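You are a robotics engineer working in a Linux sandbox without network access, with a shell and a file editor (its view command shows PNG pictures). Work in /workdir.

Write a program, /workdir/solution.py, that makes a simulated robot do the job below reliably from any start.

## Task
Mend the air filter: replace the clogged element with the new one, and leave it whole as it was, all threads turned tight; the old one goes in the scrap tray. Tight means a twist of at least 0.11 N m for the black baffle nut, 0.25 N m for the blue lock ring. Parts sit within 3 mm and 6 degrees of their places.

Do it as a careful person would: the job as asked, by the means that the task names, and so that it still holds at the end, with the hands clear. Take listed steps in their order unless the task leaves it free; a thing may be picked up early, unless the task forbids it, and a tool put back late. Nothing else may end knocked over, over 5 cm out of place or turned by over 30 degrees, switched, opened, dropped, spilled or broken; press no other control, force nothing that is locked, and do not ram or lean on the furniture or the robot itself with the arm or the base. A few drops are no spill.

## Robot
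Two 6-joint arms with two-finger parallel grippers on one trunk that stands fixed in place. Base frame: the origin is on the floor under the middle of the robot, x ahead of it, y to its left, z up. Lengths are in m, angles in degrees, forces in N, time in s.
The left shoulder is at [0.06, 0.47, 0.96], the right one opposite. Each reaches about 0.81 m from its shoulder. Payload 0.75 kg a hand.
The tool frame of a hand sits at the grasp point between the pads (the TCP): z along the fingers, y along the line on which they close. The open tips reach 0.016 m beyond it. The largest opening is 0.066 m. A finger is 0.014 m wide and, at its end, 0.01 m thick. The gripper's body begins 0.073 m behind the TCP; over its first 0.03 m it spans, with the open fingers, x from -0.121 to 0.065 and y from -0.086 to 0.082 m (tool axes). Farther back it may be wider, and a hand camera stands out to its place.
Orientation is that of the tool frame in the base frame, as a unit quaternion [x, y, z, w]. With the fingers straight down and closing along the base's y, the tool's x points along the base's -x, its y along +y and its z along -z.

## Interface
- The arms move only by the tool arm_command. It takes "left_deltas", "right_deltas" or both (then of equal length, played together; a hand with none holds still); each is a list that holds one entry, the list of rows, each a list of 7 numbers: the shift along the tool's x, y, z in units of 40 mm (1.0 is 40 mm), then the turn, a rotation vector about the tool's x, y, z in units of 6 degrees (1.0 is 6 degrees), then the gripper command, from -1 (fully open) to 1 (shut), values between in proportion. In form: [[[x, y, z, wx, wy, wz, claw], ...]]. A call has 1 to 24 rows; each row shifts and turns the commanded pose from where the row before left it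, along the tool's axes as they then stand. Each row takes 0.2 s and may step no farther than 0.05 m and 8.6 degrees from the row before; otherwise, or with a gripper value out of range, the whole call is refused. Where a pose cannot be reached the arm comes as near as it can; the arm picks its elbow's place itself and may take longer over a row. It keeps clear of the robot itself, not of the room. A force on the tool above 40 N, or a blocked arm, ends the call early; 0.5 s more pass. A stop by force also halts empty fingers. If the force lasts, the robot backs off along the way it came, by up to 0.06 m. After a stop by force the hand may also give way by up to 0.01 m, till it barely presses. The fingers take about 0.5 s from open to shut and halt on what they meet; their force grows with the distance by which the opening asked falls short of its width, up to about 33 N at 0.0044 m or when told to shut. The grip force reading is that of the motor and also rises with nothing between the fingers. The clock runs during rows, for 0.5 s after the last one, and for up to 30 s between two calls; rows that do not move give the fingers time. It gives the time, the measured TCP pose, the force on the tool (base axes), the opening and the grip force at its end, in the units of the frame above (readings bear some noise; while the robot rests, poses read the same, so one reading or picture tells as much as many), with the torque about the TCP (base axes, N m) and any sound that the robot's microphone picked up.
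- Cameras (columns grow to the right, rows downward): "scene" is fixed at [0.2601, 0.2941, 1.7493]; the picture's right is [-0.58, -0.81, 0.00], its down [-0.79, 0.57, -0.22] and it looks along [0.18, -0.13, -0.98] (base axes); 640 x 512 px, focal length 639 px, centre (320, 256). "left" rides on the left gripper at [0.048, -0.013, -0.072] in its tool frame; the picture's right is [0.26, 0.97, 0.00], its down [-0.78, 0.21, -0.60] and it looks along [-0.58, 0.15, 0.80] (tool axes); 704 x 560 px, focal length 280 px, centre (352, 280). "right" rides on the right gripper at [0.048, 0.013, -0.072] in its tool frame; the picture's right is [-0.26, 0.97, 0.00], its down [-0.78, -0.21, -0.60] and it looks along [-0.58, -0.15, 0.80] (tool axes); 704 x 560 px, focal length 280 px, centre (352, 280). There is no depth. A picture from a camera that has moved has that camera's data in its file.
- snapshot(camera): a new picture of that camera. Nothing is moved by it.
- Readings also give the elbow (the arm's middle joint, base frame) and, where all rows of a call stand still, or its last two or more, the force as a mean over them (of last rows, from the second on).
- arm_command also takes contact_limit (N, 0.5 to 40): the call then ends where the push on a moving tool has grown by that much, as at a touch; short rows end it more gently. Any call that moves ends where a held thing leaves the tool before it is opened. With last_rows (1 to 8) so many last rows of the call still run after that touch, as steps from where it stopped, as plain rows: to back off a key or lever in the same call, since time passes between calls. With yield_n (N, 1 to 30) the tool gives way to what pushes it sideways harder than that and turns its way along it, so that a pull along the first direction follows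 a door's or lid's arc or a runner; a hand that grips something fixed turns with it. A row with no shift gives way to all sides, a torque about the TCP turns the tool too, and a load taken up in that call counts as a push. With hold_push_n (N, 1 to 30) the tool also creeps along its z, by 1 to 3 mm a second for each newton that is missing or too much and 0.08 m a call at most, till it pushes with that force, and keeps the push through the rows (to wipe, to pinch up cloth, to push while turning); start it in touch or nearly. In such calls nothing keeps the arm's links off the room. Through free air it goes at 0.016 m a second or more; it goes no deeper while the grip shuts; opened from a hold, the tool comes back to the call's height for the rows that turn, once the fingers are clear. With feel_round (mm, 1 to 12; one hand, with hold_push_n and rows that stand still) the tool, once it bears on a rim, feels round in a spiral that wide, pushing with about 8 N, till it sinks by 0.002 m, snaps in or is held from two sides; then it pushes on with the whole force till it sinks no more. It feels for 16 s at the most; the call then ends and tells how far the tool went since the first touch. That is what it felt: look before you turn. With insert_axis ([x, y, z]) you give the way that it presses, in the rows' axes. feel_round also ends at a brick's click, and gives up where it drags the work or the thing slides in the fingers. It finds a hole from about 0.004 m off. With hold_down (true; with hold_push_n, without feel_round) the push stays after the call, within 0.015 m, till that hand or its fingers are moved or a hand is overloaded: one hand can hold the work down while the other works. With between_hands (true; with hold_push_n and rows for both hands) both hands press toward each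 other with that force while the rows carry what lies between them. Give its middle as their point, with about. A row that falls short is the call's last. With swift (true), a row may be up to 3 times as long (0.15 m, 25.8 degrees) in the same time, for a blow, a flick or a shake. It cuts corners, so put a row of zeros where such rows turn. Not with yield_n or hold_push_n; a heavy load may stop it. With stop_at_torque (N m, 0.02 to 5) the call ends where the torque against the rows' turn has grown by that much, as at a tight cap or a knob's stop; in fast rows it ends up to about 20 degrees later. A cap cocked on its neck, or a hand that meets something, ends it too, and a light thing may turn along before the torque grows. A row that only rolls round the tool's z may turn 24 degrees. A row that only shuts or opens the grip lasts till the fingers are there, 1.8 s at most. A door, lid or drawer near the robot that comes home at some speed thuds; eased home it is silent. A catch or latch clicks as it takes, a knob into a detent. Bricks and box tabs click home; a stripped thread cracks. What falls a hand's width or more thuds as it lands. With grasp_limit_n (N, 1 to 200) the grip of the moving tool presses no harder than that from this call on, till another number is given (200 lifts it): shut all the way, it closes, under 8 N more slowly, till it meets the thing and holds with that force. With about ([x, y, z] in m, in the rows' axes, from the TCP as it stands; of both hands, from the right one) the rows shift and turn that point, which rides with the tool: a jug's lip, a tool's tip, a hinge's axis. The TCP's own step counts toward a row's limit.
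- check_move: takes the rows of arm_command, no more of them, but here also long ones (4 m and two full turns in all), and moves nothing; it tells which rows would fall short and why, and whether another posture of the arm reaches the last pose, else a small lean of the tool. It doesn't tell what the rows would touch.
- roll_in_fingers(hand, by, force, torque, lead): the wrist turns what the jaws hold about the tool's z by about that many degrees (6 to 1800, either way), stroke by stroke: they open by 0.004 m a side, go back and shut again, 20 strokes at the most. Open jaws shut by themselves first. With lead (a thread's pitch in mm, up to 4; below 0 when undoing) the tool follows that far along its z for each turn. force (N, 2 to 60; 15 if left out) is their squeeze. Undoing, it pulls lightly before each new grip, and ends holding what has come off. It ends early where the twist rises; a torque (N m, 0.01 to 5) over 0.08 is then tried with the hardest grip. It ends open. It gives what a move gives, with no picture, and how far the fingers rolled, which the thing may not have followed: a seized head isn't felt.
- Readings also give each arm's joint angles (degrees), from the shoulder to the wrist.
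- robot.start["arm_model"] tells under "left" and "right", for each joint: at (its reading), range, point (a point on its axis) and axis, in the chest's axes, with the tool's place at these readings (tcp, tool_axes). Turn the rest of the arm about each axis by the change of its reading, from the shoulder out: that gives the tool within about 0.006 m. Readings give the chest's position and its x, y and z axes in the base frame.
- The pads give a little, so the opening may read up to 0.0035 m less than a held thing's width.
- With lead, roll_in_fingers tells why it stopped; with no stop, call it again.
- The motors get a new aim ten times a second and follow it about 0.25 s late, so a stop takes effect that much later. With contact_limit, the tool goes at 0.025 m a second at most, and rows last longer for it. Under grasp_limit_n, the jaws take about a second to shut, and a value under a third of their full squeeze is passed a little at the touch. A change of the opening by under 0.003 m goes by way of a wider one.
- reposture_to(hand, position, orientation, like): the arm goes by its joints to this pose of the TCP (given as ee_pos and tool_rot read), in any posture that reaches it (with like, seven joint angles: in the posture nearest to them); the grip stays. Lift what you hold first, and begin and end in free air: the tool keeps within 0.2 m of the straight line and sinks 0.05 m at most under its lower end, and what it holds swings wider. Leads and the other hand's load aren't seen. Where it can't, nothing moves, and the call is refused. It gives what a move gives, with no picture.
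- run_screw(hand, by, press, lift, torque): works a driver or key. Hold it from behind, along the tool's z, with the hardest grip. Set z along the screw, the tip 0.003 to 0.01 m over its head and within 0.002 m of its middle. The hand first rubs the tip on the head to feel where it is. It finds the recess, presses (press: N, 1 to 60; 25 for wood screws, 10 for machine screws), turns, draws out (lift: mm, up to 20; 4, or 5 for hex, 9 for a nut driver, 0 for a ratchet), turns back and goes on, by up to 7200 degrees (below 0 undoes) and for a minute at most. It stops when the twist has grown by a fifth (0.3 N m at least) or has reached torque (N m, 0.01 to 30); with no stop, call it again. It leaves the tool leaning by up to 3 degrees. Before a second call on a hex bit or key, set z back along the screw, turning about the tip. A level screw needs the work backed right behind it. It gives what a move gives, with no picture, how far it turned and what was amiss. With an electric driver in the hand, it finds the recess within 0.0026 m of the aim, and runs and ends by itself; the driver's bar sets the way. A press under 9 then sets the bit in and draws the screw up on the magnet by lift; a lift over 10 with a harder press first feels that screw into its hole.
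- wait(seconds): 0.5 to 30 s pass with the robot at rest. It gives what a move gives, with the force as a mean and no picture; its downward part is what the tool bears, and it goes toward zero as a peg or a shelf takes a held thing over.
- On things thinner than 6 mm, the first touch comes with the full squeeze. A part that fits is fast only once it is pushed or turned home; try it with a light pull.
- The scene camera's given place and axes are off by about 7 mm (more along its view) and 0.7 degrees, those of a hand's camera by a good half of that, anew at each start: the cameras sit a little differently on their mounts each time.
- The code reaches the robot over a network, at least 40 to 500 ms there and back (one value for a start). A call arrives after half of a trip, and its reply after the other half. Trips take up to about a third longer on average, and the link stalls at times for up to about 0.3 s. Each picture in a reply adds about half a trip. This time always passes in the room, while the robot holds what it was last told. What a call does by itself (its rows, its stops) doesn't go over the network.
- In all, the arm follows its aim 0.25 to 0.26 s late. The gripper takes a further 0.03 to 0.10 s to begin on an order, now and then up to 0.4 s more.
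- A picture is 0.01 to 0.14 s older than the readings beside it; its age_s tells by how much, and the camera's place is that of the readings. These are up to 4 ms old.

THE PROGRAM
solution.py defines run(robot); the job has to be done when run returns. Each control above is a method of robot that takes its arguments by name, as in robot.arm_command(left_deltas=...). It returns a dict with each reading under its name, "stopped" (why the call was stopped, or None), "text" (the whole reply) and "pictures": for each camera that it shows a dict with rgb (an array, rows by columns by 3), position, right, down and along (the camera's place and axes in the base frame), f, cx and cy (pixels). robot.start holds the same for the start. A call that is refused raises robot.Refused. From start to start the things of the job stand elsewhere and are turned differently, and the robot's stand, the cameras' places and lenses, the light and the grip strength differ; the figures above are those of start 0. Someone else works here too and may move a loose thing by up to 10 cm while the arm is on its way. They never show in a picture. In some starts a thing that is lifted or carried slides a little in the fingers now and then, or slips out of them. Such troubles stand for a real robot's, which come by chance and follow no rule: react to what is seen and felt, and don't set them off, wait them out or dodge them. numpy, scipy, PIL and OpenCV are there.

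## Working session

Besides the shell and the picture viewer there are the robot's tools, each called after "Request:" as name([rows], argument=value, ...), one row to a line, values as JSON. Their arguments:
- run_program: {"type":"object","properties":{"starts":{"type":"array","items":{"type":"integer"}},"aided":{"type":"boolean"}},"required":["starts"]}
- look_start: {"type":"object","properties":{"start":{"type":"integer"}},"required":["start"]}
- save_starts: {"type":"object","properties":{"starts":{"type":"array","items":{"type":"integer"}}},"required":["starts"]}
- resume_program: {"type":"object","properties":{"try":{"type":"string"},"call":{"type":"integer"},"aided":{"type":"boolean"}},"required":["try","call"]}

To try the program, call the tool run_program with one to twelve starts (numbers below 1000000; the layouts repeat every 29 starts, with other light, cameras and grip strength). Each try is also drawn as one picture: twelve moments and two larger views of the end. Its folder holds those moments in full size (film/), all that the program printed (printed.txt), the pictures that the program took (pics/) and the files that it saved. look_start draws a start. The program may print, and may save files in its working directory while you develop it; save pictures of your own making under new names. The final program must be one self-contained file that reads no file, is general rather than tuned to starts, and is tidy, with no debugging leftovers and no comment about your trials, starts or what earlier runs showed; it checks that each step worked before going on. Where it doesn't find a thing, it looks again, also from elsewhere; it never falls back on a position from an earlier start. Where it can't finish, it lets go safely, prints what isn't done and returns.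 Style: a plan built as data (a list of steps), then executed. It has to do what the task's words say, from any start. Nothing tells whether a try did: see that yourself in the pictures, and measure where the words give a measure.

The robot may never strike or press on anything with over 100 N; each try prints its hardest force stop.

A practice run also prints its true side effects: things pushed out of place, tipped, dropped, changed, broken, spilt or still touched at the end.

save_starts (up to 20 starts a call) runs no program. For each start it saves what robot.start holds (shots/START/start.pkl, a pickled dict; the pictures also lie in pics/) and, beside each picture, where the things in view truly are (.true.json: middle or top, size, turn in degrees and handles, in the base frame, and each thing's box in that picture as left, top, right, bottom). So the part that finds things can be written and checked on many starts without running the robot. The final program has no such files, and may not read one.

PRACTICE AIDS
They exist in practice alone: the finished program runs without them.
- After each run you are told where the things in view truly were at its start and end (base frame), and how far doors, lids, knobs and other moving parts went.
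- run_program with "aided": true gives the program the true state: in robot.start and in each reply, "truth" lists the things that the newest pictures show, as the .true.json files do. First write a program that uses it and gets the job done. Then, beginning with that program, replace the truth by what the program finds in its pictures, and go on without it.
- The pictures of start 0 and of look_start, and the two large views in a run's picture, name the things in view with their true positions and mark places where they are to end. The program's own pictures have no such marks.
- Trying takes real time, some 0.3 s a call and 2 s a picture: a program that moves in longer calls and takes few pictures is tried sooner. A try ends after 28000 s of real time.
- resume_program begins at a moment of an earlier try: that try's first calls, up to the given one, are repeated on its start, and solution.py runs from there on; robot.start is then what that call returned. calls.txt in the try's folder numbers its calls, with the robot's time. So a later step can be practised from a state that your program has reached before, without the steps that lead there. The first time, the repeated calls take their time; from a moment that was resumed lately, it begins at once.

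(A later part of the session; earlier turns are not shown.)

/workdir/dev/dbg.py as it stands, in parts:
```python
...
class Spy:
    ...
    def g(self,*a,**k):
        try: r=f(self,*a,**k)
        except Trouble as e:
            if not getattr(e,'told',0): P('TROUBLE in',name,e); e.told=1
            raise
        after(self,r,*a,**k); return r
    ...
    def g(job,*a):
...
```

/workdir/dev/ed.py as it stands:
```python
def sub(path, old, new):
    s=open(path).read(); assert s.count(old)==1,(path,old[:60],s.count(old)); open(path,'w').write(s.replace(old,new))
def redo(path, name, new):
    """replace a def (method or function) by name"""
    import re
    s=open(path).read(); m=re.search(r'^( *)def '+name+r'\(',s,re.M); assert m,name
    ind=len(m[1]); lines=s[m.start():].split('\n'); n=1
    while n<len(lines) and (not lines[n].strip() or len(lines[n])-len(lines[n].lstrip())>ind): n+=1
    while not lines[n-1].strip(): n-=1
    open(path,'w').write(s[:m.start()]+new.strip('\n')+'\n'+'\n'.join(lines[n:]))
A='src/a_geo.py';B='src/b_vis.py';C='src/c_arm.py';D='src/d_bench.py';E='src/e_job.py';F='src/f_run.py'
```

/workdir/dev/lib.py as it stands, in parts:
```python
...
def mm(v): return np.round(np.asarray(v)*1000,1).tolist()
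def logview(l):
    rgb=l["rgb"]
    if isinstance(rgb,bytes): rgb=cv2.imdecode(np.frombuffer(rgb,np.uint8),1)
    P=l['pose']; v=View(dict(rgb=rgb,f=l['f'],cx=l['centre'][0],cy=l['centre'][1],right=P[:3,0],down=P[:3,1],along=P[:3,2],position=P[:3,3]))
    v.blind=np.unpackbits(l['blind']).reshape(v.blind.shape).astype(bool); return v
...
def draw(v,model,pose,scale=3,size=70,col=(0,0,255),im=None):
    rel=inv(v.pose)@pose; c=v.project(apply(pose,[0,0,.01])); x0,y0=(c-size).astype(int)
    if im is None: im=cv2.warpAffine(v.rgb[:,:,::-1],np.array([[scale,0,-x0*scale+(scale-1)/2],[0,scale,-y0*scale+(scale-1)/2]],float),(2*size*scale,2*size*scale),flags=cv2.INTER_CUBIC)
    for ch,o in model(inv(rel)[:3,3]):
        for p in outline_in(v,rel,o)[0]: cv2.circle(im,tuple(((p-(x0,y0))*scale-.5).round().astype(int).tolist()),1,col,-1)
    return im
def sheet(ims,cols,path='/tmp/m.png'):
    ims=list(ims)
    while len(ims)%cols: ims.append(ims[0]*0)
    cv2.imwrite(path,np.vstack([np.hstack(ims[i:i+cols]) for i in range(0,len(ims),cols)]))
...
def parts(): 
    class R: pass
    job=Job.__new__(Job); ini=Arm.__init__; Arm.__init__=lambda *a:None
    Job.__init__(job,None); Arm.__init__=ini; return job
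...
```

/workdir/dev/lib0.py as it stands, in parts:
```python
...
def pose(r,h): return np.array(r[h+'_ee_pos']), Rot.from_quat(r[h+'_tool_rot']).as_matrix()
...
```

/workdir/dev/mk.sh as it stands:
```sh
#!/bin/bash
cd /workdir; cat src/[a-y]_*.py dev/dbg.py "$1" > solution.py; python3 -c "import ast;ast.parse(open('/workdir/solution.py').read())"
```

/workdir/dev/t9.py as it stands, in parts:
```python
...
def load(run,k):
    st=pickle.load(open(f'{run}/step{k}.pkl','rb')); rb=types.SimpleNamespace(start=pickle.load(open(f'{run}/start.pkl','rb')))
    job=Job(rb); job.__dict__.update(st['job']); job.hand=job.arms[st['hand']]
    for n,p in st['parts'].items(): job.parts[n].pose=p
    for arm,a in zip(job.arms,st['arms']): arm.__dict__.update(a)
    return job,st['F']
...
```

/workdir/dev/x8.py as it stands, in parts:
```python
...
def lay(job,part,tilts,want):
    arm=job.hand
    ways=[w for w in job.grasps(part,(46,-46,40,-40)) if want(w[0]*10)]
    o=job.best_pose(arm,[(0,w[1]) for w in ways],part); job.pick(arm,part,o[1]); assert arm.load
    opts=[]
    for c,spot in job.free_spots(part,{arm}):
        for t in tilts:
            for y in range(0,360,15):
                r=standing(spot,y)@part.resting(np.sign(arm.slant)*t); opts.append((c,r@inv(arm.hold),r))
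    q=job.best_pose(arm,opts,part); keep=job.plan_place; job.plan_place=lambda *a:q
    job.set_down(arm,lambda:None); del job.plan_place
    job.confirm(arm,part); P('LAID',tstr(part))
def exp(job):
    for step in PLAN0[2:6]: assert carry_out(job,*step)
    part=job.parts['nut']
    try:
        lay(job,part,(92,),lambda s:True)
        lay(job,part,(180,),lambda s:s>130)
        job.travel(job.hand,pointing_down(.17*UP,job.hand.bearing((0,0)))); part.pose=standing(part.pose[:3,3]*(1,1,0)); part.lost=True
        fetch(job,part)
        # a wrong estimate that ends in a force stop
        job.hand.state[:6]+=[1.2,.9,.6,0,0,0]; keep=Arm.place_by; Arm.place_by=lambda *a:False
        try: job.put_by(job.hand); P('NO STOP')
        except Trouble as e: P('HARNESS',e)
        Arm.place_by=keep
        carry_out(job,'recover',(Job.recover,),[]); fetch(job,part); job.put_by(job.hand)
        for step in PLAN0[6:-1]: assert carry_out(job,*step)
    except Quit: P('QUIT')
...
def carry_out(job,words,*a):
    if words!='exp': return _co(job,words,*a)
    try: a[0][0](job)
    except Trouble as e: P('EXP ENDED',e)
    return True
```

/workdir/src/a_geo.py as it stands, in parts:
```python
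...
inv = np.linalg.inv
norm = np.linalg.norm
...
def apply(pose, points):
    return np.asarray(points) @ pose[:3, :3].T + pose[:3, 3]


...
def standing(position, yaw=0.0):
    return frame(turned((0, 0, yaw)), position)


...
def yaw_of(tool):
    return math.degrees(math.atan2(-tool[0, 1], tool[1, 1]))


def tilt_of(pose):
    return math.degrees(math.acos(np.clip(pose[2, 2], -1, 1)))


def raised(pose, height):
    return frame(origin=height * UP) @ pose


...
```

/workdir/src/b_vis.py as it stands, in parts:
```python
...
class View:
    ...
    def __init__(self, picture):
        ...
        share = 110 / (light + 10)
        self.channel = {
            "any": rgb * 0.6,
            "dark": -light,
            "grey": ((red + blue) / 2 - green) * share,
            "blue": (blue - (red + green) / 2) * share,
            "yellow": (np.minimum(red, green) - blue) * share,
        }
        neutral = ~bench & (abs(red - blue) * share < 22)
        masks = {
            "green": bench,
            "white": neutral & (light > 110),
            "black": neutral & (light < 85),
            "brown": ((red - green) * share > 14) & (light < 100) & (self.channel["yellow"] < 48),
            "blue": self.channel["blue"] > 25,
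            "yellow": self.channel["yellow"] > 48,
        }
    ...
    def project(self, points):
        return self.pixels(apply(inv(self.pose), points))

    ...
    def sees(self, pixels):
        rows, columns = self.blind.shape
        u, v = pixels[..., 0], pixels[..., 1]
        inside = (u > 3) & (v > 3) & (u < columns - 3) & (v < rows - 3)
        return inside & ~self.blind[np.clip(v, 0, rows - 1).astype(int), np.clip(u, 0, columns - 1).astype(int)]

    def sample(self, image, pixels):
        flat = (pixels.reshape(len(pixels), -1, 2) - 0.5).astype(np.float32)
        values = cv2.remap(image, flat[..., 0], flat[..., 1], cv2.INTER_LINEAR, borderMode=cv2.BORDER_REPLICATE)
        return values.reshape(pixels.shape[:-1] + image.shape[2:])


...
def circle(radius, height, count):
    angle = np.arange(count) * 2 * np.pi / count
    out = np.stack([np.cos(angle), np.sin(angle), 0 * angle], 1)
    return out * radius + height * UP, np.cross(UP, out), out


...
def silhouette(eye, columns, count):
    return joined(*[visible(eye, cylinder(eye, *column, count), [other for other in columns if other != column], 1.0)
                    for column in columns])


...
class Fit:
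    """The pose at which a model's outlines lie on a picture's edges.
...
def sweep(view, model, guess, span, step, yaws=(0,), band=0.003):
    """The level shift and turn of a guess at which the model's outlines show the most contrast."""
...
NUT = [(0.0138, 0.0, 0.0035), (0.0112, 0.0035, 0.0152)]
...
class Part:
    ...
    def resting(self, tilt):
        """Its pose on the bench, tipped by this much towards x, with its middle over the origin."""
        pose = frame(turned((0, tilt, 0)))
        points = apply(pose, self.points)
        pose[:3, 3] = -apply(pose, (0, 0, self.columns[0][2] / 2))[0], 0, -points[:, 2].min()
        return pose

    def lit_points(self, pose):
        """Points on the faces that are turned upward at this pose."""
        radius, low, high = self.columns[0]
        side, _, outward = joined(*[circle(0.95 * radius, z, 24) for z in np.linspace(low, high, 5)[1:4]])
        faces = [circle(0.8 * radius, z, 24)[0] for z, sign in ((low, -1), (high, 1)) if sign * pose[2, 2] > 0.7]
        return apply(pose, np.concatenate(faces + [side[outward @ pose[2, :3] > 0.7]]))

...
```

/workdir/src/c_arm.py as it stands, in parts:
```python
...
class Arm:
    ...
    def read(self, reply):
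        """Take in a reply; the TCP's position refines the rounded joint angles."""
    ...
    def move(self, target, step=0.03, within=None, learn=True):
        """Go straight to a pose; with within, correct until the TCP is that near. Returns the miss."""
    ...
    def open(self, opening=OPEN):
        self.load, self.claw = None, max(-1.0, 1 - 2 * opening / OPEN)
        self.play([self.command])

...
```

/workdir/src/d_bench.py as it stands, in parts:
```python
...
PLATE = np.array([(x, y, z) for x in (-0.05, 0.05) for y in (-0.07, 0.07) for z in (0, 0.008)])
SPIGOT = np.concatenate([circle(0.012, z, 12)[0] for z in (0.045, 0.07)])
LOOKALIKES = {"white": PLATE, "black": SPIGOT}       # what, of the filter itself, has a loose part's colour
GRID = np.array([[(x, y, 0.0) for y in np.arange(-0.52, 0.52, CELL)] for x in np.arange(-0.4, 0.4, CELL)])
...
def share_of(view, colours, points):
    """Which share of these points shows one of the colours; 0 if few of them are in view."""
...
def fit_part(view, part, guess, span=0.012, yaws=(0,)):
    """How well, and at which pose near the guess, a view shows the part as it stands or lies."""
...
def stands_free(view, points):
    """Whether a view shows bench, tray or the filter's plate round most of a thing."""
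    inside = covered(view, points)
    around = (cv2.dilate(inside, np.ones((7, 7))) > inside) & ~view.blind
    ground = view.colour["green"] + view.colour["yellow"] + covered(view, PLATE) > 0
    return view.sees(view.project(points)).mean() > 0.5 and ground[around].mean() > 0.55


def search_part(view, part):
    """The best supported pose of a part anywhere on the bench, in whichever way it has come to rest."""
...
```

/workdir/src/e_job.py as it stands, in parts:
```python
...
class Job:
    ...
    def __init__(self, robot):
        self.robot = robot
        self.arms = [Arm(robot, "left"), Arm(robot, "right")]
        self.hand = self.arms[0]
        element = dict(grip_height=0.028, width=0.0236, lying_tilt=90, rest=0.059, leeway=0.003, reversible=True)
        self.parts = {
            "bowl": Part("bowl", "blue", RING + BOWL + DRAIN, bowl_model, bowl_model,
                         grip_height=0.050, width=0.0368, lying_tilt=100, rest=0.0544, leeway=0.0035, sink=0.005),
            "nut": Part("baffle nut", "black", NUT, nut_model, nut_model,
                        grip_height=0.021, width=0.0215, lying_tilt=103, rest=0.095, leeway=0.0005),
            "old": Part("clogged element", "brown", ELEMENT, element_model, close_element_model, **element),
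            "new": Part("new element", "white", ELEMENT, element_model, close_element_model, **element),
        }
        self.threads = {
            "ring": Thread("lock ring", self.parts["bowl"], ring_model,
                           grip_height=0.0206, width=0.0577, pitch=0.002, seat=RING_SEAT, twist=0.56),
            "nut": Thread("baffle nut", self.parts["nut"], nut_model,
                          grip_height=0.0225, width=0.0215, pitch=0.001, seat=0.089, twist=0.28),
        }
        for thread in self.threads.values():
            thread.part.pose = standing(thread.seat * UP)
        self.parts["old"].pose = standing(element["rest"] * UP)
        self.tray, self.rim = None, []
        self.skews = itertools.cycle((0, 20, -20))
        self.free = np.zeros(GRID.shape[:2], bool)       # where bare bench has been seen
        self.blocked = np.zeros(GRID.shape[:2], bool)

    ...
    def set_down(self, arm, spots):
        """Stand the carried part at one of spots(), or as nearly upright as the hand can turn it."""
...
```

```bash
cd /workdir; for s in 211 302 305; do echo == $s; grep -v "height\|stroke\|shut" runs/030_start$s/dbg.txt | tail -n +22 | cut -c1-175 | tail -32; done
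```

```text
== 211
148/72   STOP l [0.5, -1.2, 149.9] lean 0.4 q6 -27.9 lag [-0.0, 1.2, -0.5, -0.1, 0.2, -0.2] op 5.0 0.0 Tz 0.04 stopped in row 13 (left hand): the held thing left the tool; the
148/72 TROUBLE in move the bowl slipped out of the fingers
154/78   #17 sight bowl True [0.1, 0.3, 52.2] tilt 0.1  TRUE [0.0, 0.0] foot 54 tilt 0 yaw -34.0
154/78  recovered
158/81   #18 sight bowl True [0.2, 0.2, 52.1] tilt 0.1  TRUE [0.0, 0.0] foot 54 tilt 0 yaw -34.0
161/84   #19 sight bowl True [0.1, 0.2, 52.0] tilt 0.1  TRUE [0.0, 0.0] foot 54 tilt 0 yaw -34.0
165/86   #20 sight bowl True [0.3, -0.2, 51.6] tilt 0.5  TRUE [0.0, 0.0] foot 54 tilt 0 yaw -34.0
171/89   #21 hold [-3.4, 0.9, 54.5] 1.0 s 0.80 at [0.7, -1.8, 107.2] tilt 1.2  TRUE [1.0, -1.0] foot 107 tilt 1 yaw -34.0
171/89  pick bowl left True [0.1, 0.3, 102.2] yaw -75 lean 0
171/89   place cost -22.6 [-76.0, 128.0, 0.0] tilt 0.0 yaw -30 lean 1
178/92   #22 hold [-3.5, 0.8, 54.3] 1.4 s 0.85 at [-73.4, 126.7, 133.5] tilt 1.2  TRUE [-74.0, 127.0] foot 134 tilt 0 yaw 11.0
181/94   #23 hold [-3.4, 0.8, 54.2] 1.4 s 0.82 at [-76.6, 126.3, 20.0] tilt 0.1  TRUE [-78.0, 126.0] foot 20 tilt 1 yaw 10.0
189/97   press aim [-78.0, 128.6, 54.3] l [-75.5, 125.1, 50.8] lean 0.9 q6 11.9 lag [0.1, 0.6, 0.5, -0.1, -0.3, -0.2] op 36.8 17.8 Tz -0.03 
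194/101   #24 sight bowl True [-74.4, 123.1, 0.6] tilt 1.2  TRUE [-75.0, 123.0] foot 0 tilt 0 yaw 10.0
339/170   #37 sight baffle nut True [-0.1, -0.1, 96.3] tilt 0.1  TRUE [0.0, 0.0] foot 95 tilt 0 yaw 86.0
344/173   #38 sight baffle nut True [-0.2, 0.0, 96.2] tilt 0.2  TRUE [0.0, 0.0] foot 95 tilt 0 yaw 86.0
346/175   #39 sight baffle nut True [-0.3, 0.3, 96.4] tilt 0.4  TRUE [0.0, 0.0] foot 95 tilt 0 yaw 86.0
354/180   #40 hold [-0.6, -0.1, 20.6] 0.3 s 0.87 at [-0.7, 0.4, 110.8] tilt 0.1  TRUE [0.0, 0.0] foot 110 tilt 0 yaw 86.0
354/180  pick baffle nut left True [0.0, 0.0, 117.5] yaw -75 lean 0
354/180   place cost -18.2 [36.0, 212.0, 0.0] tilt 0.0 yaw 90 lean 0
365/184   #41 hold [-0.7, 0.0, 21.2] 0.3 s 1.00 at [37.7, 209.8, 128.5] tilt 0.7  TRUE [38.0, 210.0] foot 127 tilt 1 yaw -125.0
368/186   #42 hold [-0.7, 0.1, 21.1] 0.3 s 1.00 at [36.9, 208.8, 20.1] tilt 0.6  TRUE [37.0, 208.0] foot 19 tilt 1 yaw -125.0
372/187   press aim [35.9, 211.4, 21.1] l [37.7, 207.9, 22.2] lean 1.1 q6 113.5 lag [0.0, 0.2, 0.6, -0.9, -0.5, 0.5] op 21.4 17.5 Tz 0.1 
377/191   #43 sight baffle nut True [37.5, 205.9, 2.3] tilt 0.2  TRUE [37.0, 206.0] foot 0 tilt 0 yaw -125.0
389/196   #44 sight baffle nut True [36.9, 206.7, 4.5] tilt 0.2  TRUE [37.0, 206.0] foot 0 tilt 0 yaw -125.0
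398/200   #45 sight baffle nut True [36.9, 204.8, 1.2] tilt 0.7  TRUE [37.0, 206.0] foot 0 tilt 0 yaw -125.0
407/205   #46 sight baffle nut True [36.7, 205.5, 1.8] tilt 1.0  TRUE [37.0, 206.0] foot 0 tilt 0 yaw -125.0
411/206 STEP 3 end real 590
411/206 {'new element': ([0.354, -0.076, 0.755], 0), 'black baffle nut': ([0.456, 0.308, 0.747], 0), 'blue lock ring': ([0.34, 0.203, 0.748], 0), 'clogged element': ([0.415, 0
411/206 END real 590
== 302
140/77   press aim [119.8, 51.9, 54.4] l [120.6, 48.4, 52.5] lean 0.4 q6 -2.4 lag [0.1, 0.1, 0.7, -0.2, -0.5, -0.2] op 36.3 17.4 Tz -0.03 
145/81   #20 sight bowl True [121.7, 46.5, 2.6] tilt 1.3  TRUE [121.0, 47.0] foot 0 tilt 0 yaw -25.0
279/154   #33 sight baffle nut True [-0.9, -0.1, 97.8] tilt 0.3  TRUE [0.0, 0.0] foot 95 tilt 0 yaw 59.0
282/157   #34 sight baffle nut True [-1.0, -0.2, 97.5] tilt 0.6  TRUE [0.0, 0.0] foot 95 tilt 0 yaw 59.0
284/159   #35 sight baffle nut True [-1.0, -0.2, 97.3] tilt 0.6  TRUE [0.0, 0.0] foot 95 tilt 0 yaw 59.0
288/162   #36 hold [-1.2, 0.2, 24.3] 2.8 s 0.82 at [-0.5, -1.2, 109.3] tilt 2.8  TRUE [-1.0, 0.0] foot 109 tilt 0 yaw 57.0
288/162  pick baffle nut left True [0.0, 0.0, 118.4] yaw -60 lean 0
288/162   place cost -16.5 [200.0, 184.0, 0.0] tilt 0.0 yaw -15 lean 3
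294/165   #37 hold [0.2, -0.0, 22.8] 0.6 s 1.00 at [201.2, 179.8, 127.1] tilt 2.5  TRUE [202.0, 179.0] foot 124 tilt 3 yaw 102.0
298/167   #38 hold [0.2, -0.0, 22.8] 0.7 s 0.98 at [202.6, 178.8, 22.5] tilt 0.5  TRUE [202.0, 178.0] foot 20 tilt 1 yaw 103.0
301/168   press aim [200.5, 184.1, 22.8] l [202.4, 180.4, 24.0] lean 0.9 q6 9.2 lag [0.2, 0.1, 0.5, -0.3, -0.2, 0.1] op 21.8 17.6 Tz 0.09 
305/172   #39 sight baffle nut True [201.0, 178.7, 3.9] tilt 0.7  TRUE [200.0, 178.0] foot 0 tilt 0 yaw 102.0
312/176   #40 sight baffle nut True [200.1, 179.0, 7.1] tilt 0.7  TRUE [200.0, 178.0] foot 0 tilt 0 yaw 102.0
319/180   #41 sight baffle nut True [201.2, 180.7, 3.9] tilt 0.1  TRUE [200.0, 178.0] foot 0 tilt 0 yaw 102.0
329/187   #42 sight baffle nut True [201.7, 180.2, 3.9] tilt 0.4  TRUE [200.0, 178.0] foot 0 tilt 0 yaw 102.0
338/193   #43 hold [-8.3, -0.3, 18.0] 37.0 s 0.91 at [200.6, 180.6, 29.9] tilt 3.3  TRUE [200.0, 179.0] foot 25 tilt 0 yaw 102.0
338/193  pick baffle nut left True [204.4, 182.4, 23.1] yaw 45 lean 40
349/197   #44 hold [-11.8, 0.4, 22.3] 46.3 s 0.92 at [181.6, 233.2, 144.5] tilt 100.8  TRUE [181.0, 242.0] foot 121 tilt 95 yaw 4.0
349/197   #44 jump [-0.0, -1.4, -2.2]
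352/199   #45 hold [-11.6, 0.3, 21.9] 45.7 s 0.85 at [181.7, 236.9, 36.8] tilt 91.2  TRUE [181.0, 247.0] foot 17 tilt 86 yaw -3.0
357/201   press aim [183.8, 262.1, 20.7] l [184.2, 262.4, 19.7] lean 46.4 q6 -132.8 lag [-0.1, 0.8, -0.5, -0.3, 0.0, 0.2] op 22.2 17.7 Tz 0.14 
361/205   #46 sight baffle nut False [184.5, 238.6, 13.0] tilt 92.1  TRUE [182.0, 251.0] foot -8 tilt 102 yaw 9.0
370/208   #47 jump [0.2, 0.4, 2.0]
370/208   #47 sight baffle nut True [182.7, 243.9, 15.1] tilt 100.5  TRUE [182.0, 251.0] foot -8 tilt 102 yaw 9.0
370/208 LAID  TRUE [182.0, 251.0] foot -8 tilt 102 yaw 9.0
377/211   #48 sight baffle nut True [181.7, 243.7, 15.9] tilt 100.3  TRUE [182.0, 251.0] foot -8 tilt 102 yaw 9.0
384/215   #49 sight baffle nut True [183.1, 239.7, 17.6] tilt 101.1  TRUE [182.0, 251.0] foot -8 tilt 102 yaw 9.0
391/220   #50 sight baffle nut True [182.7, 242.0, 17.1] tilt 102.6  TRUE [182.0, 251.0] foot -8 tilt 102 yaw 9.0
397/224   #51 hold [6.3, -0.2, 2.6] -144.1 s 1.00 at [180.6, 243.1, 46.3] tilt 104.2  TRUE [180.0, 251.0] foot 21 tilt 102 yaw 9.0
397/224  pick baffle nut left True [182.7, 248.0, 21.6] yaw 91 lean 40
397/224 {'new element': ([0.407, 0.06, 0.755], 0), 'black baffle nut': ([0.495, 0.331, 0.782], 102), 'blue lock ring': ([0.436, 0.127, 0.748], 0), 'clogged element': ([0.315, 
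397/224 END real 593
== 305
134/63   #16 hold [-0.6, 0.1, 53.9] -2.1 s 0.69 at [1.3, -1.6, 107.9] tilt 2.1  TRUE [1.0, -1.0] foot 109 tilt 0 yaw 21.0
134/63  pick bowl left True [0.0, 0.0, 103.2] yaw -45 lean 0
134/63   place cost -21.5 [-88.0, 104.0, 0.0] tilt 0.0 yaw 15 lean 2
142/66   #17 hold [-0.7, -0.2, 52.8] 0.7 s 0.81 at [-88.0, 104.0, 133.7] tilt 3.2  TRUE [-92.0, 100.0] foot 133 tilt 2 yaw 81.0
142/66   #17 jump [-0.9, -3.9, -0.0]
145/68   #18 hold [-0.5, -0.0, 52.6] 0.7 s 0.83 at [-88.8, 105.4, 19.7] tilt 0.3  TRUE [-91.0, 106.0] foot 20 tilt 1 yaw 81.0
153/71   press aim [-87.8, 103.8, 52.6] l [-86.1, 102.8, 48.3] lean 0.5 q6 64.7 lag [-0.1, 0.8, -0.0, 0.0, -0.1, -0.0] op 36.4 22.0 Tz -0.01 
159/75   #19 sight bowl True [-87.7, 103.9, 2.0] tilt 0.8  TRUE [-89.0, 104.0] foot 0 tilt 0 yaw 81.0
171/80   #20 jump [2.1, 1.8, 0.5]
315/149   #32 sight baffle nut True [0.3, -0.6, 95.2] tilt 0.3  TRUE [0.0, 0.0] foot 95 tilt 0 yaw 60.0
319/152   #33 sight baffle nut True [0.2, -0.6, 95.3] tilt 0.5  TRUE [0.0, 0.0] foot 95 tilt 0 yaw 60.0
322/154   #34 sight baffle nut True [0.1, -0.4, 95.5] tilt 0.6  TRUE [0.0, 0.0] foot 95 tilt 0 yaw 60.0
328/158   #35 hold [0.1, -0.1, 22.3] -0.1 s 0.82 at [0.8, -1.6, 111.3] tilt 0.2  TRUE [1.0, -1.0] foot 111 tilt 0 yaw 60.0
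328/158  pick baffle nut left True [0.0, 0.0, 116.8] yaw -45 lean 0
328/158   place cost -16.8 [80.0, 288.0, 0.0] tilt 0.0 yaw 30 lean 0
335/161   #36 hold [-0.1, 0.0, 22.6] 0.1 s 1.00 at [84.1, 285.3, 129.8] tilt 0.9  TRUE [78.0, 286.0] foot 130 tilt 1 yaw 135.0
339/163   #37 hold [0.0, -0.0, 22.5] -0.2 s 1.00 at [80.3, 286.4, 20.8] tilt 0.6  TRUE [75.0, 286.0] foot 21 tilt 0 yaw 135.0
345/165   press aim [80.0, 288.0, 22.5] l [81.6, 286.9, 22.2] lean 0.5 q6 47.0 lag [-0.1, 0.6, 0.2, -0.4, -0.5, 0.1] op 21.4 22.0 Tz -0.08 
350/169   #38 sight baffle nut True [81.3, 285.6, 1.2] tilt 0.3  TRUE [77.0, 286.0] foot 0 tilt 0 yaw 135.0
359/173   #39 jump [-4.5, -1.9, 0.0]
359/173   #39 sight baffle nut True [77.1, 284.1, 3.9] tilt 0.5  TRUE [77.0, 286.0] foot 0 tilt 0 yaw 135.0
368/177   #40 sight baffle nut True [77.6, 282.6, 0.6] tilt 0.9  TRUE [77.0, 286.0] foot 0 tilt 0 yaw 135.0
375/181   #41 sight baffle nut True [77.2, 282.6, 1.0] tilt 1.2  TRUE [77.0, 286.0] foot 0 tilt 0 yaw 135.0
380/184   #42 hold [8.0, 0.1, 19.9] -39.2 s 0.96 at [80.2, 280.7, 33.2] tilt 0.9  TRUE [79.0, 285.0] foot 32 tilt 3 yaw 142.0
380/184  pick baffle nut left True [79.9, 290.6, 20.4] yaw -75 lean 40
380/184 {'new element': ([0.453, 0.252, 0.755], 0), 'black baffle nut': ([0.494, 0.365, 0.78], 3), 'blue lock ring': ([0.326, 0.184, 0.748], 0), 'clogged element': ([0.415, 0.
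380/184 END real 557
```

```bash
cd /workdir; tail -8 runs/030_start211/dbg.txt | cut -c1-220; cat > dev/t16.py <<'EOF'
exec(open('/workdir/dev/lib.py').read())
L=pickle.load(open('runs/030_start211/log.pkl','rb')); job=parts()
ims=[]
for i in (45,46):
    v=logview(L[i]); print(mm(L[i]['tool'][:3,3]),yaw_of(L[i]['tool']),180-tilt_of(L[i]['tool']),L[i]['opening']); ims.append(v.rgb[130:430,150:550,::-1])
sheet(ims,2)
EOF
python3 dev/t16.py; grep -h "pick baffle nut\|pick new" runs/029*/dbg.txt | awk '{print $3,$4,$(NF-7),$(NF-6),$NF}' | sort | uniq -c | sort -k1 -n | awk '{print}' | grep -v " 0$" | head -30
```

```text
389/196   #44 sight baffle nut True [36.9, 206.7, 4.5] tilt 0.2  TRUE [37.0, 206.0] foot 0 tilt 0 yaw -125.0
398/200   #45 sight baffle nut True [36.9, 204.8, 1.2] tilt 0.7  TRUE [37.0, 206.0] foot 0 tilt 0 yaw -125.0
407/205   #46 sight baffle nut True [36.7, 205.5, 1.8] tilt 1.0  TRUE [37.0, 206.0] foot 0 tilt 0 yaw -125.0
411/206 TROUBLE in shut the fingers shut to 0.0001 m instead of 0.0215 m
411/206 EXP ENDED the fingers shut to 0.0001 m instead of 0.0215 m
411/206 STEP 3 end real 590
411/206 {'new element': ([0.354, -0.076, 0.755], 0), 'black baffle nut': ([0.456, 0.308, 0.747], 0), 'blue lock ring': ([0.34, 0.203, 0.748], 0), 'clogged element': ([0.415, 0.08, 0.814], 0)}
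411/206 END real 590
[40.4, 223.6, 40.7] -105.56177048876887 39.836844501067276 0.0453
[37.9, 209.4, 20.6] -104.88003373445156 40.03329183578222 0.0453
      1 baffle nut True [-75.0, 25
      1 baffle nut True [-75.8, 25
      1 baffle nut True [-76.2, 25
      1 baffle nut True [193.2, 15
      1 new element True [-111.4, 25
      1 new element True [-113.1, 25
      1 new element True [-114.5, 25
      1 new element True [-126.2, 15
      1 new element True [-138.4, 28
      1 new element True [-57.9, 25
      1 new element True [-60.8, 25
      1 new element True [-65.3, 25
      1 new element True [-73.0, 25
      1 new element True [-79.2, 25
      1 new element True [-82.3, 25
      1 new element True [-95.2, 25
      1 new element True [-98.0, 25
      1 new element True [112.5, 15
      1 new element True [118.2, 15
      1 new element True [123.5, 15
      1 new element True [172.4, 28
      1 new element True [189.6, 15
      1 new element True [79.4, 15
      1 new element True [81.9, 15
      1 new element True [83.4, 15
      1 new element True [99.9, 25
```

View /tmp/m.png

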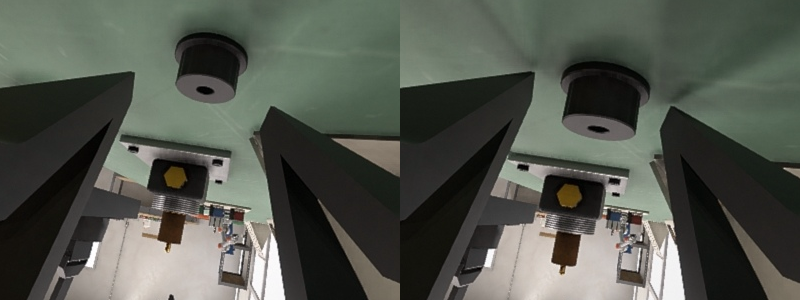

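```bash
cd /workdir; python3 - <<'EOF'
exec(open('dev/ed.py').read())
X='dev/x8.py'
sub(X,'''r=standing(spot,y)@part.resting(np.sign(arm.slant)*t); opts.append((c,r@inv(arm.hold),r))''','''
                for up in (0,.004,.008,.012): r=raised(standing(spot,y)@part.resting(np.sign(arm.slant)*t),up); opts.append((c+up*1e4,r@inv(arm.hold),r))'''.lstrip())
sub(X,'''    job.set_down(arm,lambda:None); del job.plan_place
''','''    press=job.press; job.press=lambda arm,tool,d:arm.move(tool,step=.005)
    job.set_down(arm,lambda:None); del job.plan_place,job.press
''')
sub(X,'''        lay(job,part,(92,),lambda s:True)
        lay(job,part,(180,),lambda s:s>130)
''','''        for tilts,want in (((88,),lambda s:True),((180,),lambda s:s>130)):
            carry_out(job,'lay',(lay,part,tilts,want),[])
''')
EOF
dev/mk.sh dev/x8.py
```

```text
(no output)
```

Request:
run_program(starts=[302,305], aided=true)

```text
start 302: the program ran to its end; ended at 1046 s after 556 calls; force stops 0; side effects: none; picture: runs/031_start302/film.png
truly, at the start (base frame, m): yellow swirl ring middle [0.315, 0.08, 0.796], turned -90.0 degrees; new element middle [0.407, 0.06, 0.755], turned 43.0 degrees; clear filter bowl middle [0.315, 0.08, 0.831], turned -90.0 degrees; black baffle nut middle [0.315, 0.08, 0.836], turned -90.0 degrees; blue lock ring middle [0.315, 0.08, 0.797], turned -90.0 degrees; clogged element middle [0.315, 0.08, 0.814], turned -90.0 degrees; filter scrap top [0.376, 0.272, 0.744], turned -70.0 degrees; scrap tray middle [0.376, 0.272, 0.754], turned -70.0 degrees; leaflet middle [0.642, -0.049, 0.873], turned -108.0 degrees
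truly, at the end (base frame, m): yellow swirl ring middle [0.315, 0.08, 0.796], turned -90.0 degrees; new element middle [0.407, 0.06, 0.755], turned 43.0 degrees; clear filter bowl middle [0.434, 0.129, 0.779], turned -74.0 degrees; black baffle nut middle [0.315, 0.372, 0.747], turned 140.0 degrees; blue lock ring middle [0.433, 0.13, 0.748], turned -26.0 degrees; clogged element middle [0.315, 0.08, 0.814], turned -90.0 degrees; filter scrap top [0.376, 0.272, 0.744], turned -70.0 degrees; scrap tray middle [0.376, 0.272, 0.754], turned -70.0 degrees; blue abrasive flap middle [0.345, -0.494, 0.766], turned 0.0 degrees; red abrasive flap middle [0.409, -0.494, 0.766], turned 0.0 degrees; green abrasive flap middle [0.281, -0.494, 0.766], turned 0.0 degrees; red abrasive flap middle [0.345, -0.54, 0.766], turned 0.0 degrees; blue abrasive flap middle [0.409, -0.54, 0.766], turned 0.0 degrees; blue abrasive flap middle [0.281, -0.54, 0.766], turned 0.0 degrees; cream flap holder middle [0.345, -0.54, 0.747], turned -90.0 degrees; green abrasive flap middle [0.345, -0.586, 0.766], turned 0.0 degrees
Trying to fetch: the baffle nut could not be taken up.
Neither hand can reach the baffle nut where it is seen.
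Neither hand can reach the baffle nut where it is seen.
Trying to fetch: the baffle nut could not be taken up.
Neither hand can reach the baffle nut where it is seen.
Neither hand can reach the baffle nut where it is seen.
Neither hand can reach the baffle nut where it is seen.
Trying to fetch: the baffle nut could not be taken up.
Trying to fetch: the baffle nut could not be taken up.
Neither hand can reach the baffle nut where it is seen.
Trying to fetch: the baffle nut could not be taken up.
The filter is mended and the clogged element is in the scrap tray.

start 305: the program crashed; ended at 406 s after 193 calls; force stops 0; side effects: filter baffle is still touched; picture: runs/031_start305/film.png
truly, at the start (base frame, m): yellow swirl ring middle [0.415, 0.08, 0.796], turned -90.0 degrees; new element middle [0.453, 0.252, 0.755], turned 78.0 degrees; clear filter bowl middle [0.415, 0.08, 0.831], turned -90.0 degrees; black baffle nut middle [0.415, 0.08, 0.836], turned -90.0 degrees; blue lock ring middle [0.415, 0.08, 0.797], turned -90.0 degrees; clogged element middle [0.415, 0.08, 0.814], turned -90.0 degrees; filter scrap top [0.345, 0.321, 0.744], turned -118.0 degrees; scrap tray middle [0.345, 0.321, 0.754], turned -118.0 degrees; leaflet middle [0.647, 0.088, 0.873], turned -82.0 degrees
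truly, at the end (base frame, m): yellow swirl ring middle [0.415, 0.08, 0.796], turned -90.0 degrees; new element middle [0.453, 0.252, 0.755], turned 78.0 degrees; clear filter bowl middle [0.326, 0.181, 0.779], turned -29.0 degrees; black baffle nut middle [0.49, 0.365, 0.779], turned -165.0 degrees; blue lock ring middle [0.326, 0.182, 0.748], turned 22.0 degrees; clogged element middle [0.415, 0.08, 0.814], turned -90.0 degrees; filter scrap top [0.345, 0.321, 0.744], turned -118.0 degrees; scrap tray middle [0.345, 0.321, 0.754], turned -118.0 degrees; green abrasive flap middle [0.381, -0.494, 0.766], turned 0.0 degrees; blue abrasive flap middle [0.445, -0.494, 0.766], turned 0.0 degrees; blue abrasive flap middle [0.381, -0.54, 0.766], turned 0.0 degrees; red abrasive flap middle [0.445, -0.54, 0.766], turned 0.0 degrees; red abrasive flap middle [0.509, -0.494, 0.766], turned 0.0 degrees; red abrasive flap middle [0.381, -0.586, 0.766], turned 0.0 degrees; cream flap holder middle [0.445, -0.54, 0.747], turned -90.0 degrees; green abrasive flap middle [0.445, -0.586, 0.766], turned 0.0 degrees
Traceback (most recent call last):
  File "solution.py", line 1580, in run
    try: _run(Spy(robot))
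         ~~~~^^^^^^^^^^^^
  File "solution.py", line 1469, in run
    if not carry_out(job, *step):
           ~~~~~~~~~^^^^^^^^^^^^
  File "solution.py", line 1652, in carry_out
    try: a[0][0](job)
         ~~~~~~~^^^^^
  File "solution.py", line 1554, in g
    try: return getattr(job,f.__name__)(*a)
                ~~~~~~~~~~~~~~~~~~~~~~~^^^^
  File "solution.py", line 1636, in exp
    carry_out(job,'lay',(lay,part,tilts,want),[])
    ~~~~~~~~~^^^^^^^^^^^^^^^^^^^^^^^^^^^^^^^^^^^^
  File "solution.py", line 1651, in carry_out
    if words!='exp': return _co(job,words,*a)
                            ~~~^^^^^^^^^^^^^^
  File "solution.py", line 1458, in carry_out
    method(job, *arguments)
    ~~~~~~^^^^^^^^^^^^^^^^^
  File "solution.py", line 1629, in lay
    job.set_down(arm,lambda:None); del job.plan_place,job.press
    ~~~~~~~~~~~~^^^^^^^^^^^^^^^^^
  File "solution.py", line 1134, in set_down
    _, tool, resting = self.plan_place(arm, spots())
    ^^^^^^^^^^^^^^^^
TypeError: cannot unpack non-iterable NoneType object
```

```bash
cd /workdir; for s in 302 305; do echo == $s; grep -v "height\|stroke\|  shut\|press aim" runs/031_start$s/dbg.txt | awk '/LAID/{n++} n>=1' | cut -c1-150 | head -60; done
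```

```text
== 302
367/204 LAID  TRUE [174.0, 249.0] foot -8 tilt 102 yaw 19.0
376/208   #47 sight baffle nut True [176.7, 243.9, 18.4] tilt 103.9  TRUE [174.0, 249.0] foot -8 tilt 102 yaw 19.0
385/213   #48 sight baffle nut True [176.9, 242.5, 16.3] tilt 100.2  TRUE [174.0, 249.0] foot -8 tilt 102 yaw 19.0
391/217   #49 sight baffle nut True [176.9, 242.5, 16.2] tilt 100.4  TRUE [174.0, 249.0] foot -8 tilt 102 yaw 19.0
395/220   #50 hold [-6.7, 0.1, 2.5] 141.2 s 1.00 at [175.4, 242.7, 43.1] tilt 101.1  TRUE [172.0, 249.0] foot 19 tilt 102 yaw 19.0
395/220  pick baffle nut left True [175.9, 247.1, 23.2] yaw -80 lean 40
407/224   #51 hold [-6.8, 0.0, 2.7] 141.3 s 1.00 at [1.8, 295.8, 153.0] tilt 178.2  TRUE [-1.0, 294.0] foot 135 tilt 178 yaw 140.0
412/226   #52 hold [-6.8, 0.1, 2.5] 141.2 s 1.00 at [2.1, 295.8, 44.0] tilt 179.4  TRUE [-2.0, 296.0] foot 27 tilt 179 yaw 140.0
418/231   #53 sight baffle nut True [4.4, 291.5, 17.4] tilt 179.0  TRUE [0.0, 292.0] foot 0 tilt 180 yaw 140.0
418/231 LAID  TRUE [0.0, 292.0] foot 0 tilt 180 yaw 140.0
433/236   #54 jump [-1.1, -1.8, -0.7]
433/236   #54 sight baffle nut False [4.4, 291.5, 0.0] tilt 0.0  TRUE [0.0, 292.0] foot 0 tilt 180 yaw 140.0
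439/238   #55 sight baffle nut False [4.4, 291.5, 0.0] tilt 0.0  TRUE [0.0, 292.0] foot 0 tilt 180 yaw 140.0
445/240   #56 sight baffle nut True [-0.5, 291.7, 17.8] tilt 180.0  TRUE [0.0, 292.0] foot 0 tilt 180 yaw 140.0
450/243   #57 sight baffle nut False [-0.5, 291.7, 17.8] tilt 180.0  TRUE [0.0, 292.0] foot 0 tilt 180 yaw 140.0
455/245   #58 sight baffle nut True [-0.4, 292.8, 18.1] tilt 179.9  TRUE [0.0, 292.0] foot 0 tilt 180 yaw 140.0
455/245  pick baffle nut left False [-2.0, 297.3, 18.1] yaw -75 lean 46
459/248   #59 sight baffle nut False [-0.4, 292.8, 18.1] tilt 179.9  TRUE [0.0, 292.0] foot 0 tilt 180 yaw 140.0
463/250   #60 sight baffle nut True [-0.7, 292.4, 18.5] tilt 179.8  TRUE [0.0, 292.0] foot 0 tilt 180 yaw 140.0
463/250  pick baffle nut left False [-1.9, 298.3, 18.1] yaw -75 lean 46
467/253   #61 sight baffle nut False [-0.7, 292.4, 18.5] tilt 179.8  TRUE [0.0, 292.0] foot 0 tilt 180 yaw 140.0
471/255   #62 sight baffle nut False [-0.7, 292.4, 18.5] tilt 179.8  TRUE [0.0, 292.0] foot 0 tilt 180 yaw 140.0
476/257   #63 sight baffle nut False [-0.7, 292.4, 18.5] tilt 179.8  TRUE [0.0, 292.0] foot 0 tilt 180 yaw 140.0
482/259   #64 sight baffle nut True [-0.6, 291.6, 18.5] tilt 179.8  TRUE [0.0, 292.0] foot 0 tilt 180 yaw 140.0
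482/259  pick baffle nut left False [-2.2, 298.0, 18.1] yaw -75 lean 46
486/262   #65 sight baffle nut False [-0.6, 291.6, 18.5] tilt 179.8  TRUE [0.0, 292.0] foot 0 tilt 180 yaw 140.0
490/264   #66 sight baffle nut True [-0.1, 292.6, 18.0] tilt 179.7  TRUE [0.0, 292.0] foot 0 tilt 180 yaw 140.0
490/264  pick baffle nut left False [-2.0, 297.2, 18.1] yaw -75 lean 46
494/267   #67 sight baffle nut False [-0.1, 292.6, 18.0] tilt 179.7  TRUE [0.0, 292.0] foot 0 tilt 180 yaw 140.0
498/269   #68 sight baffle nut True [-0.6, 292.3, 18.2] tilt 179.4  TRUE [0.0, 292.0] foot 0 tilt 180 yaw 140.0
498/269  pick baffle nut left False [-1.6, 298.2, 18.1] yaw -75 lean 46
502/272   #69 sight baffle nut False [-0.6, 292.3, 18.2] tilt 179.4  TRUE [0.0, 292.0] foot 0 tilt 180 yaw 140.0
507/274   #70 sight baffle nut False [-0.6, 292.3, 18.2] tilt 179.4  TRUE [0.0, 292.0] foot 0 tilt 180 yaw 140.0
512/276   #71 sight baffle nut False [-0.6, 292.3, 18.2] tilt 179.4  TRUE [0.0, 292.0] foot 0 tilt 180 yaw 140.0
518/278   #72 sight baffle nut True [-0.4, 291.6, 18.0] tilt 179.5  TRUE [0.0, 292.0] foot 0 tilt 180 yaw 140.0
518/278  pick baffle nut left False [-2.0, 297.9, 18.1] yaw -75 lean 46
522/281   #73 sight baffle nut False [-0.4, 291.6, 18.0] tilt 179.5  TRUE [0.0, 292.0] foot 0 tilt 180 yaw 140.0
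526/283   #74 sight baffle nut True [-0.0, 292.5, 17.6] tilt 179.4  TRUE [0.0, 292.0] foot 0 tilt 180 yaw 140.0
526/283  pick baffle nut left False [-1.8, 297.2, 18.1] yaw -75 lean 46
531/286   #75 sight baffle nut False [-0.0, 292.5, 17.6] tilt 179.4  TRUE [0.0, 292.0] foot 0 tilt 180 yaw 140.0
535/288   #76 sight baffle nut True [-0.7, 292.1, 18.7] tilt 179.3  TRUE [0.0, 292.0] foot 0 tilt 180 yaw 140.0
535/288  pick baffle nut left False [-1.5, 298.1, 18.1] yaw -75 lean 46
538/291   #77 sight baffle nut False [-0.7, 292.1, 18.7] tilt 179.3  TRUE [0.0, 292.0] foot 0 tilt 180 yaw 140.0
543/293   #78 sight baffle nut False [-0.7, 292.1, 18.7] tilt 179.3  TRUE [0.0, 292.0] foot 0 tilt 180 yaw 140.0
548/295   #79 sight baffle nut False [-0.7, 292.1, 18.7] tilt 179.3  TRUE [0.0, 292.0] foot 0 tilt 180 yaw 140.0
554/297   #80 sight baffle nut True [-0.7, 291.3, 18.8] tilt 179.3  TRUE [0.0, 292.0] foot 0 tilt 180 yaw 140.0
554/297  pick baffle nut left False [-2.1, 297.7, 18.1] yaw -75 lean 46
559/300   #81 sight baffle nut False [-0.7, 291.3, 18.8] tilt 179.3  TRUE [0.0, 292.0] foot 0 tilt 180 yaw 140.0
563/302   #82 sight baffle nut True [-0.4, 292.3, 17.7] tilt 179.2  TRUE [0.0, 292.0] foot 0 tilt 180 yaw 140.0
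563/302  pick baffle nut left False [-2.1, 296.9, 18.1] yaw -75 lean 46
567/305   #83 sight baffle nut False [-0.4, 292.3, 17.7] tilt 179.2  TRUE [0.0, 292.0] foot 0 tilt 180 yaw 140.0
571/307   #84 sight baffle nut True [-1.4, 292.1, 19.4] tilt 178.9  TRUE [0.0, 292.0] foot 0 tilt 180 yaw 140.0
571/307  pick baffle nut left False [-1.7, 298.0, 18.1] yaw -75 lean 46
575/311  recovered
578/314   #85 sight baffle nut False [-1.4, 292.1, 19.4] tilt 178.9  TRUE [0.0, 292.0] foot 0 tilt 180 yaw 140.0
583/316   #86 sight baffle nut True [44.7, -16.2, -1.7] tilt 0.1  TRUE [0.0, 292.0] foot 0 tilt 180 yaw 140.0
583/316  pick baffle nut left False [-2.7, 297.7, 18.1] yaw -75 lean 46
588/318   #87 sight baffle nut False [44.7, -16.2, 0.0] tilt 0.1  TRUE [0.0, 292.0] foot 0 tilt 180 yaw 140.0
593/320   #88 sight baffle nut True [1.1, 294.8, 14.0] tilt 179.7  TRUE [0.0, 292.0] foot 0 tilt 180 yaw 140.0
601/323   #89 sight baffle nut False [1.1, 294.8, 15.2] tilt 179.7  TRUE [0.0, 292.0] foot 0 tilt 180 yaw 140.0
== 305
```

```bash
cd /workdir; cat > dev/t17.py <<'EOF'
exec(open('/workdir/dev/lib.py').read())
L=pickle.load(open('runs/031_start302/log.pkl','rb')); job=parts(); nut=job.parts['nut']
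ims=[]
for i in (55,56,57,62,63,89):
    v=logview(L[i]); g=standing((0,.292,0))@nut.resting(180); g=sweep(v,nut.model,g,.012,.002,(0,),.002)
    f=Fit(v,nut.model,g,[0.004, 0.004, 0.003, 0.008, 0.008, 1e-4],(5,3,2,2)); pts=apply(f.pose,nut.points)
    px=v.project(nut.lit_points(f.pose))
    print(i,'sup %.2f'%f.support,f.count,'share %.2f'%share_of(v,['black'],nut.lit_points(f.pose)),'light',np.median(-v.sample(v.channel['dark'],px)),'free',stands_free(v,pts),mm(f.pose[:3,3]))
    ims.append(draw(v,nut.model,f.pose,scale=3,size=40))
v=logview(L[86]); s,p=search_part(v,nut); print(s); ims.append(draw(v,nut.model,p,scale=3,size=40)); ims.append(draw(v,nut.model,p,scale=1,size=120))
sheet(ims,4)
EOF
python3 dev/t17.py
```

```text
55 sup 0.00 0 share 0.00 light 31.073818 free False [-12.0, 280.0, 15.2]
56 sup 0.97 78 share 1.00 light 55.06508 free True [-0.5, 291.8, 17.8]
57 sup 0.41 28 share 0.20 light 72.10385 free True [-4.3, 301.4, 16.3]
62 sup 0.66 25 share 0.11 light 39.285343 free False [-5.5, 299.0, 15.1]
63 sup 0.59 23 share 0.08 light 56.788216 free False [-7.9, 300.2, 14.1]
89 sup 0.57 39 share 0.20 light 75.04509 free True [-4.6, 300.8, 10.6]
0.6346153846153846
```

View /tmp/m.png

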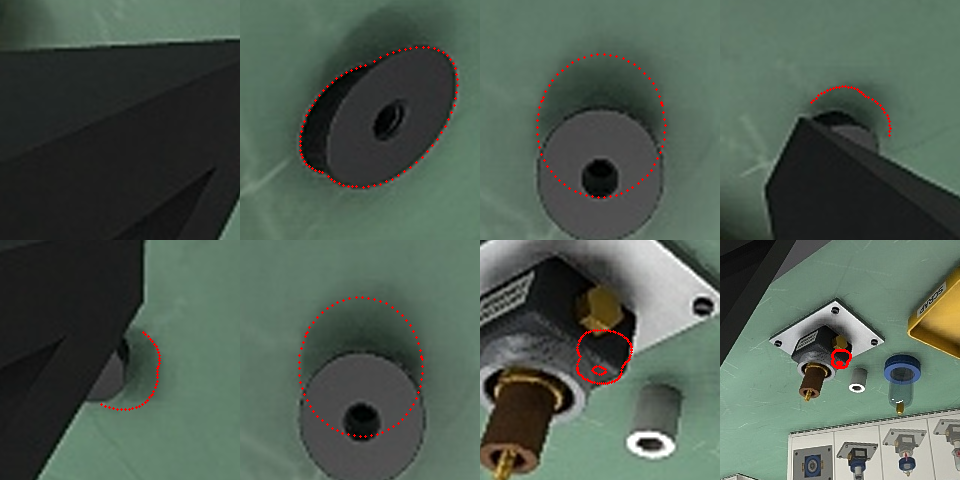

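```bash
cd /workdir; python3 - <<'EOF'
exec(open('dev/ed.py').read())
sub(B,'''        neutral = ~bench''','''        self.channel["black"] = 2 * self.channel["grey"] - 0.5 * light
        neutral = ~bench''')
redo(B,'nut_model','''
def nut_model(eye, channel="black"):
    parts = [(channel, silhouette(eye, NUT, 64))]
    if eye[2] > 0.5 * norm(eye[:2]):
        parts.append(("dark", circle(0.0033, NUT[1][2], 16)))
    return parts


def close_nut_model(eye):
    return nut_model(eye, "dark")
''')
sub(E,'NUT, nut_model, nut_model,','NUT, nut_model, close_nut_model,')
sub(E,'self.parts["nut"], nut_model,','self.parts["nut"], close_nut_model,')
sub(D,'''SPIGOT = np.concatenate([circle(0.012, z, 12)[0] for z in (0.045, 0.07)])
LOOKALIKES = {"white": PLATE, "black": SPIGOT} ''','''HOUSING = np.concatenate([circle(radius, z, 12)[0] for radius, z in ((0.037, 0.008), (0.037, 0.045), (0.012, 0.07))])
LOOKALIKES = {"white": PLATE, "black": HOUSING}''')
EOF
cat > dev/t18.py <<'EOF'
exec(open('/workdir/dev/lib.py').read())
cv2.setNumThreads(1)
job=parts(); nut=job.parts['nut']; R=[]
for d in sorted(glob.glob('/workdir/runs/'+sys.argv[1])):
    try: L=pickle.load(open(d+'/log.pkl','rb'))
    except Exception: continue
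    idx={int(m[1]) for m in re.finditer(r'#(\d+) sight baffle',open(d+'/dbg.txt').read())}
    for i in idx:
        l=L[i]; t=l['truth'].get('black baffle nut')
        if not t or t['centre'][2]>.76 or 10<t['tilt']<170: continue
        v=logview(l); p=np.array([*(np.array(t['centre'][:2])-l['F']),0]); g=standing(p+(.003,-.002,0))@nut.resting(180*(t['tilt']>90))
        if v.sees(v.project(apply(g,nut.points))).mean()<.85: continue
        row=[d[-12:],i,norm(p-v.pose[:3,3]),t['tilt']>90]
        for model in (close_nut_model,nut_model):
            nut.model=model; s,pose=fit_part(v,nut,g); row+=[s,norm(pose[:2,3]-p[:2]),pose[2,3]-g[2,3],search_part(v,nut)[0]]
        R.append(row)
A=np.array([r[2:] for r in R],float)
for name,s in (('close',(A[:,0]<.14)&(A[:,1]==0)),('mid',(A[:,0]>=.14)&(A[:,0]<.25)&(A[:,1]==0)),('far',(A[:,0]>=.25)&(A[:,1]==0)),('flipped',A[:,1]==1)):
    if s.any():
      for n,k in (('dark',2),('black',6)): print(name,s.sum(),n,'support',np.percentile(A[s,k],[0,5,25,50]),'err',mm(np.percentile(A[s,k+1],[50,95,100])),'dz',mm(np.percentile(A[s,k+2],[5,50,95])),'search<.62',(A[s,k+3]<.62).sum())
EOF
export OMP_NUM_THREADS=1 OPENBLAS_NUM_THREADS=1; (timeout 560 python3 dev/t18.py '02[456]*' > /tmp/old.txt 2>&1 &  timeout 560 python3 dev/t18.py '0[23][91]*' > /tmp/new.txt 2>&1; wait); cat /tmp/old.txt /tmp/new.txt
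```

```text
close 74 dark support [0.89 0.99 1.   1.  ] err [0.9, 1.9, 2.0] dz [0.9, 2.0, 3.3] search<.62 0
close 74 black support [0.78 0.87 0.9  0.94] err [0.9, 2.3, 3.3] dz [-2.5, 0.2, 1.6] search<.62 0
mid 37 dark support [0.79 1.   1.   1.  ] err [0.9, 1.7, 1.9] dz [1.1, 4.1, 6.0] search<.62 0
mid 37 black support [0.65 0.84 0.9  0.92] err [1.1, 2.5, 3.3] dz [-5.7, -0.6, 2.8] search<.62 0
far 1 dark support [0.96 0.96 0.96 0.96] err [5.4, 5.4, 5.4] dz [-1.6, -1.6, -1.6] search<.62 0
far 1 black support [0.84 0.84 0.84 0.84] err [4.9, 4.9, 4.9] dz [-2.0, -2.0, -2.0] search<.62 0
```

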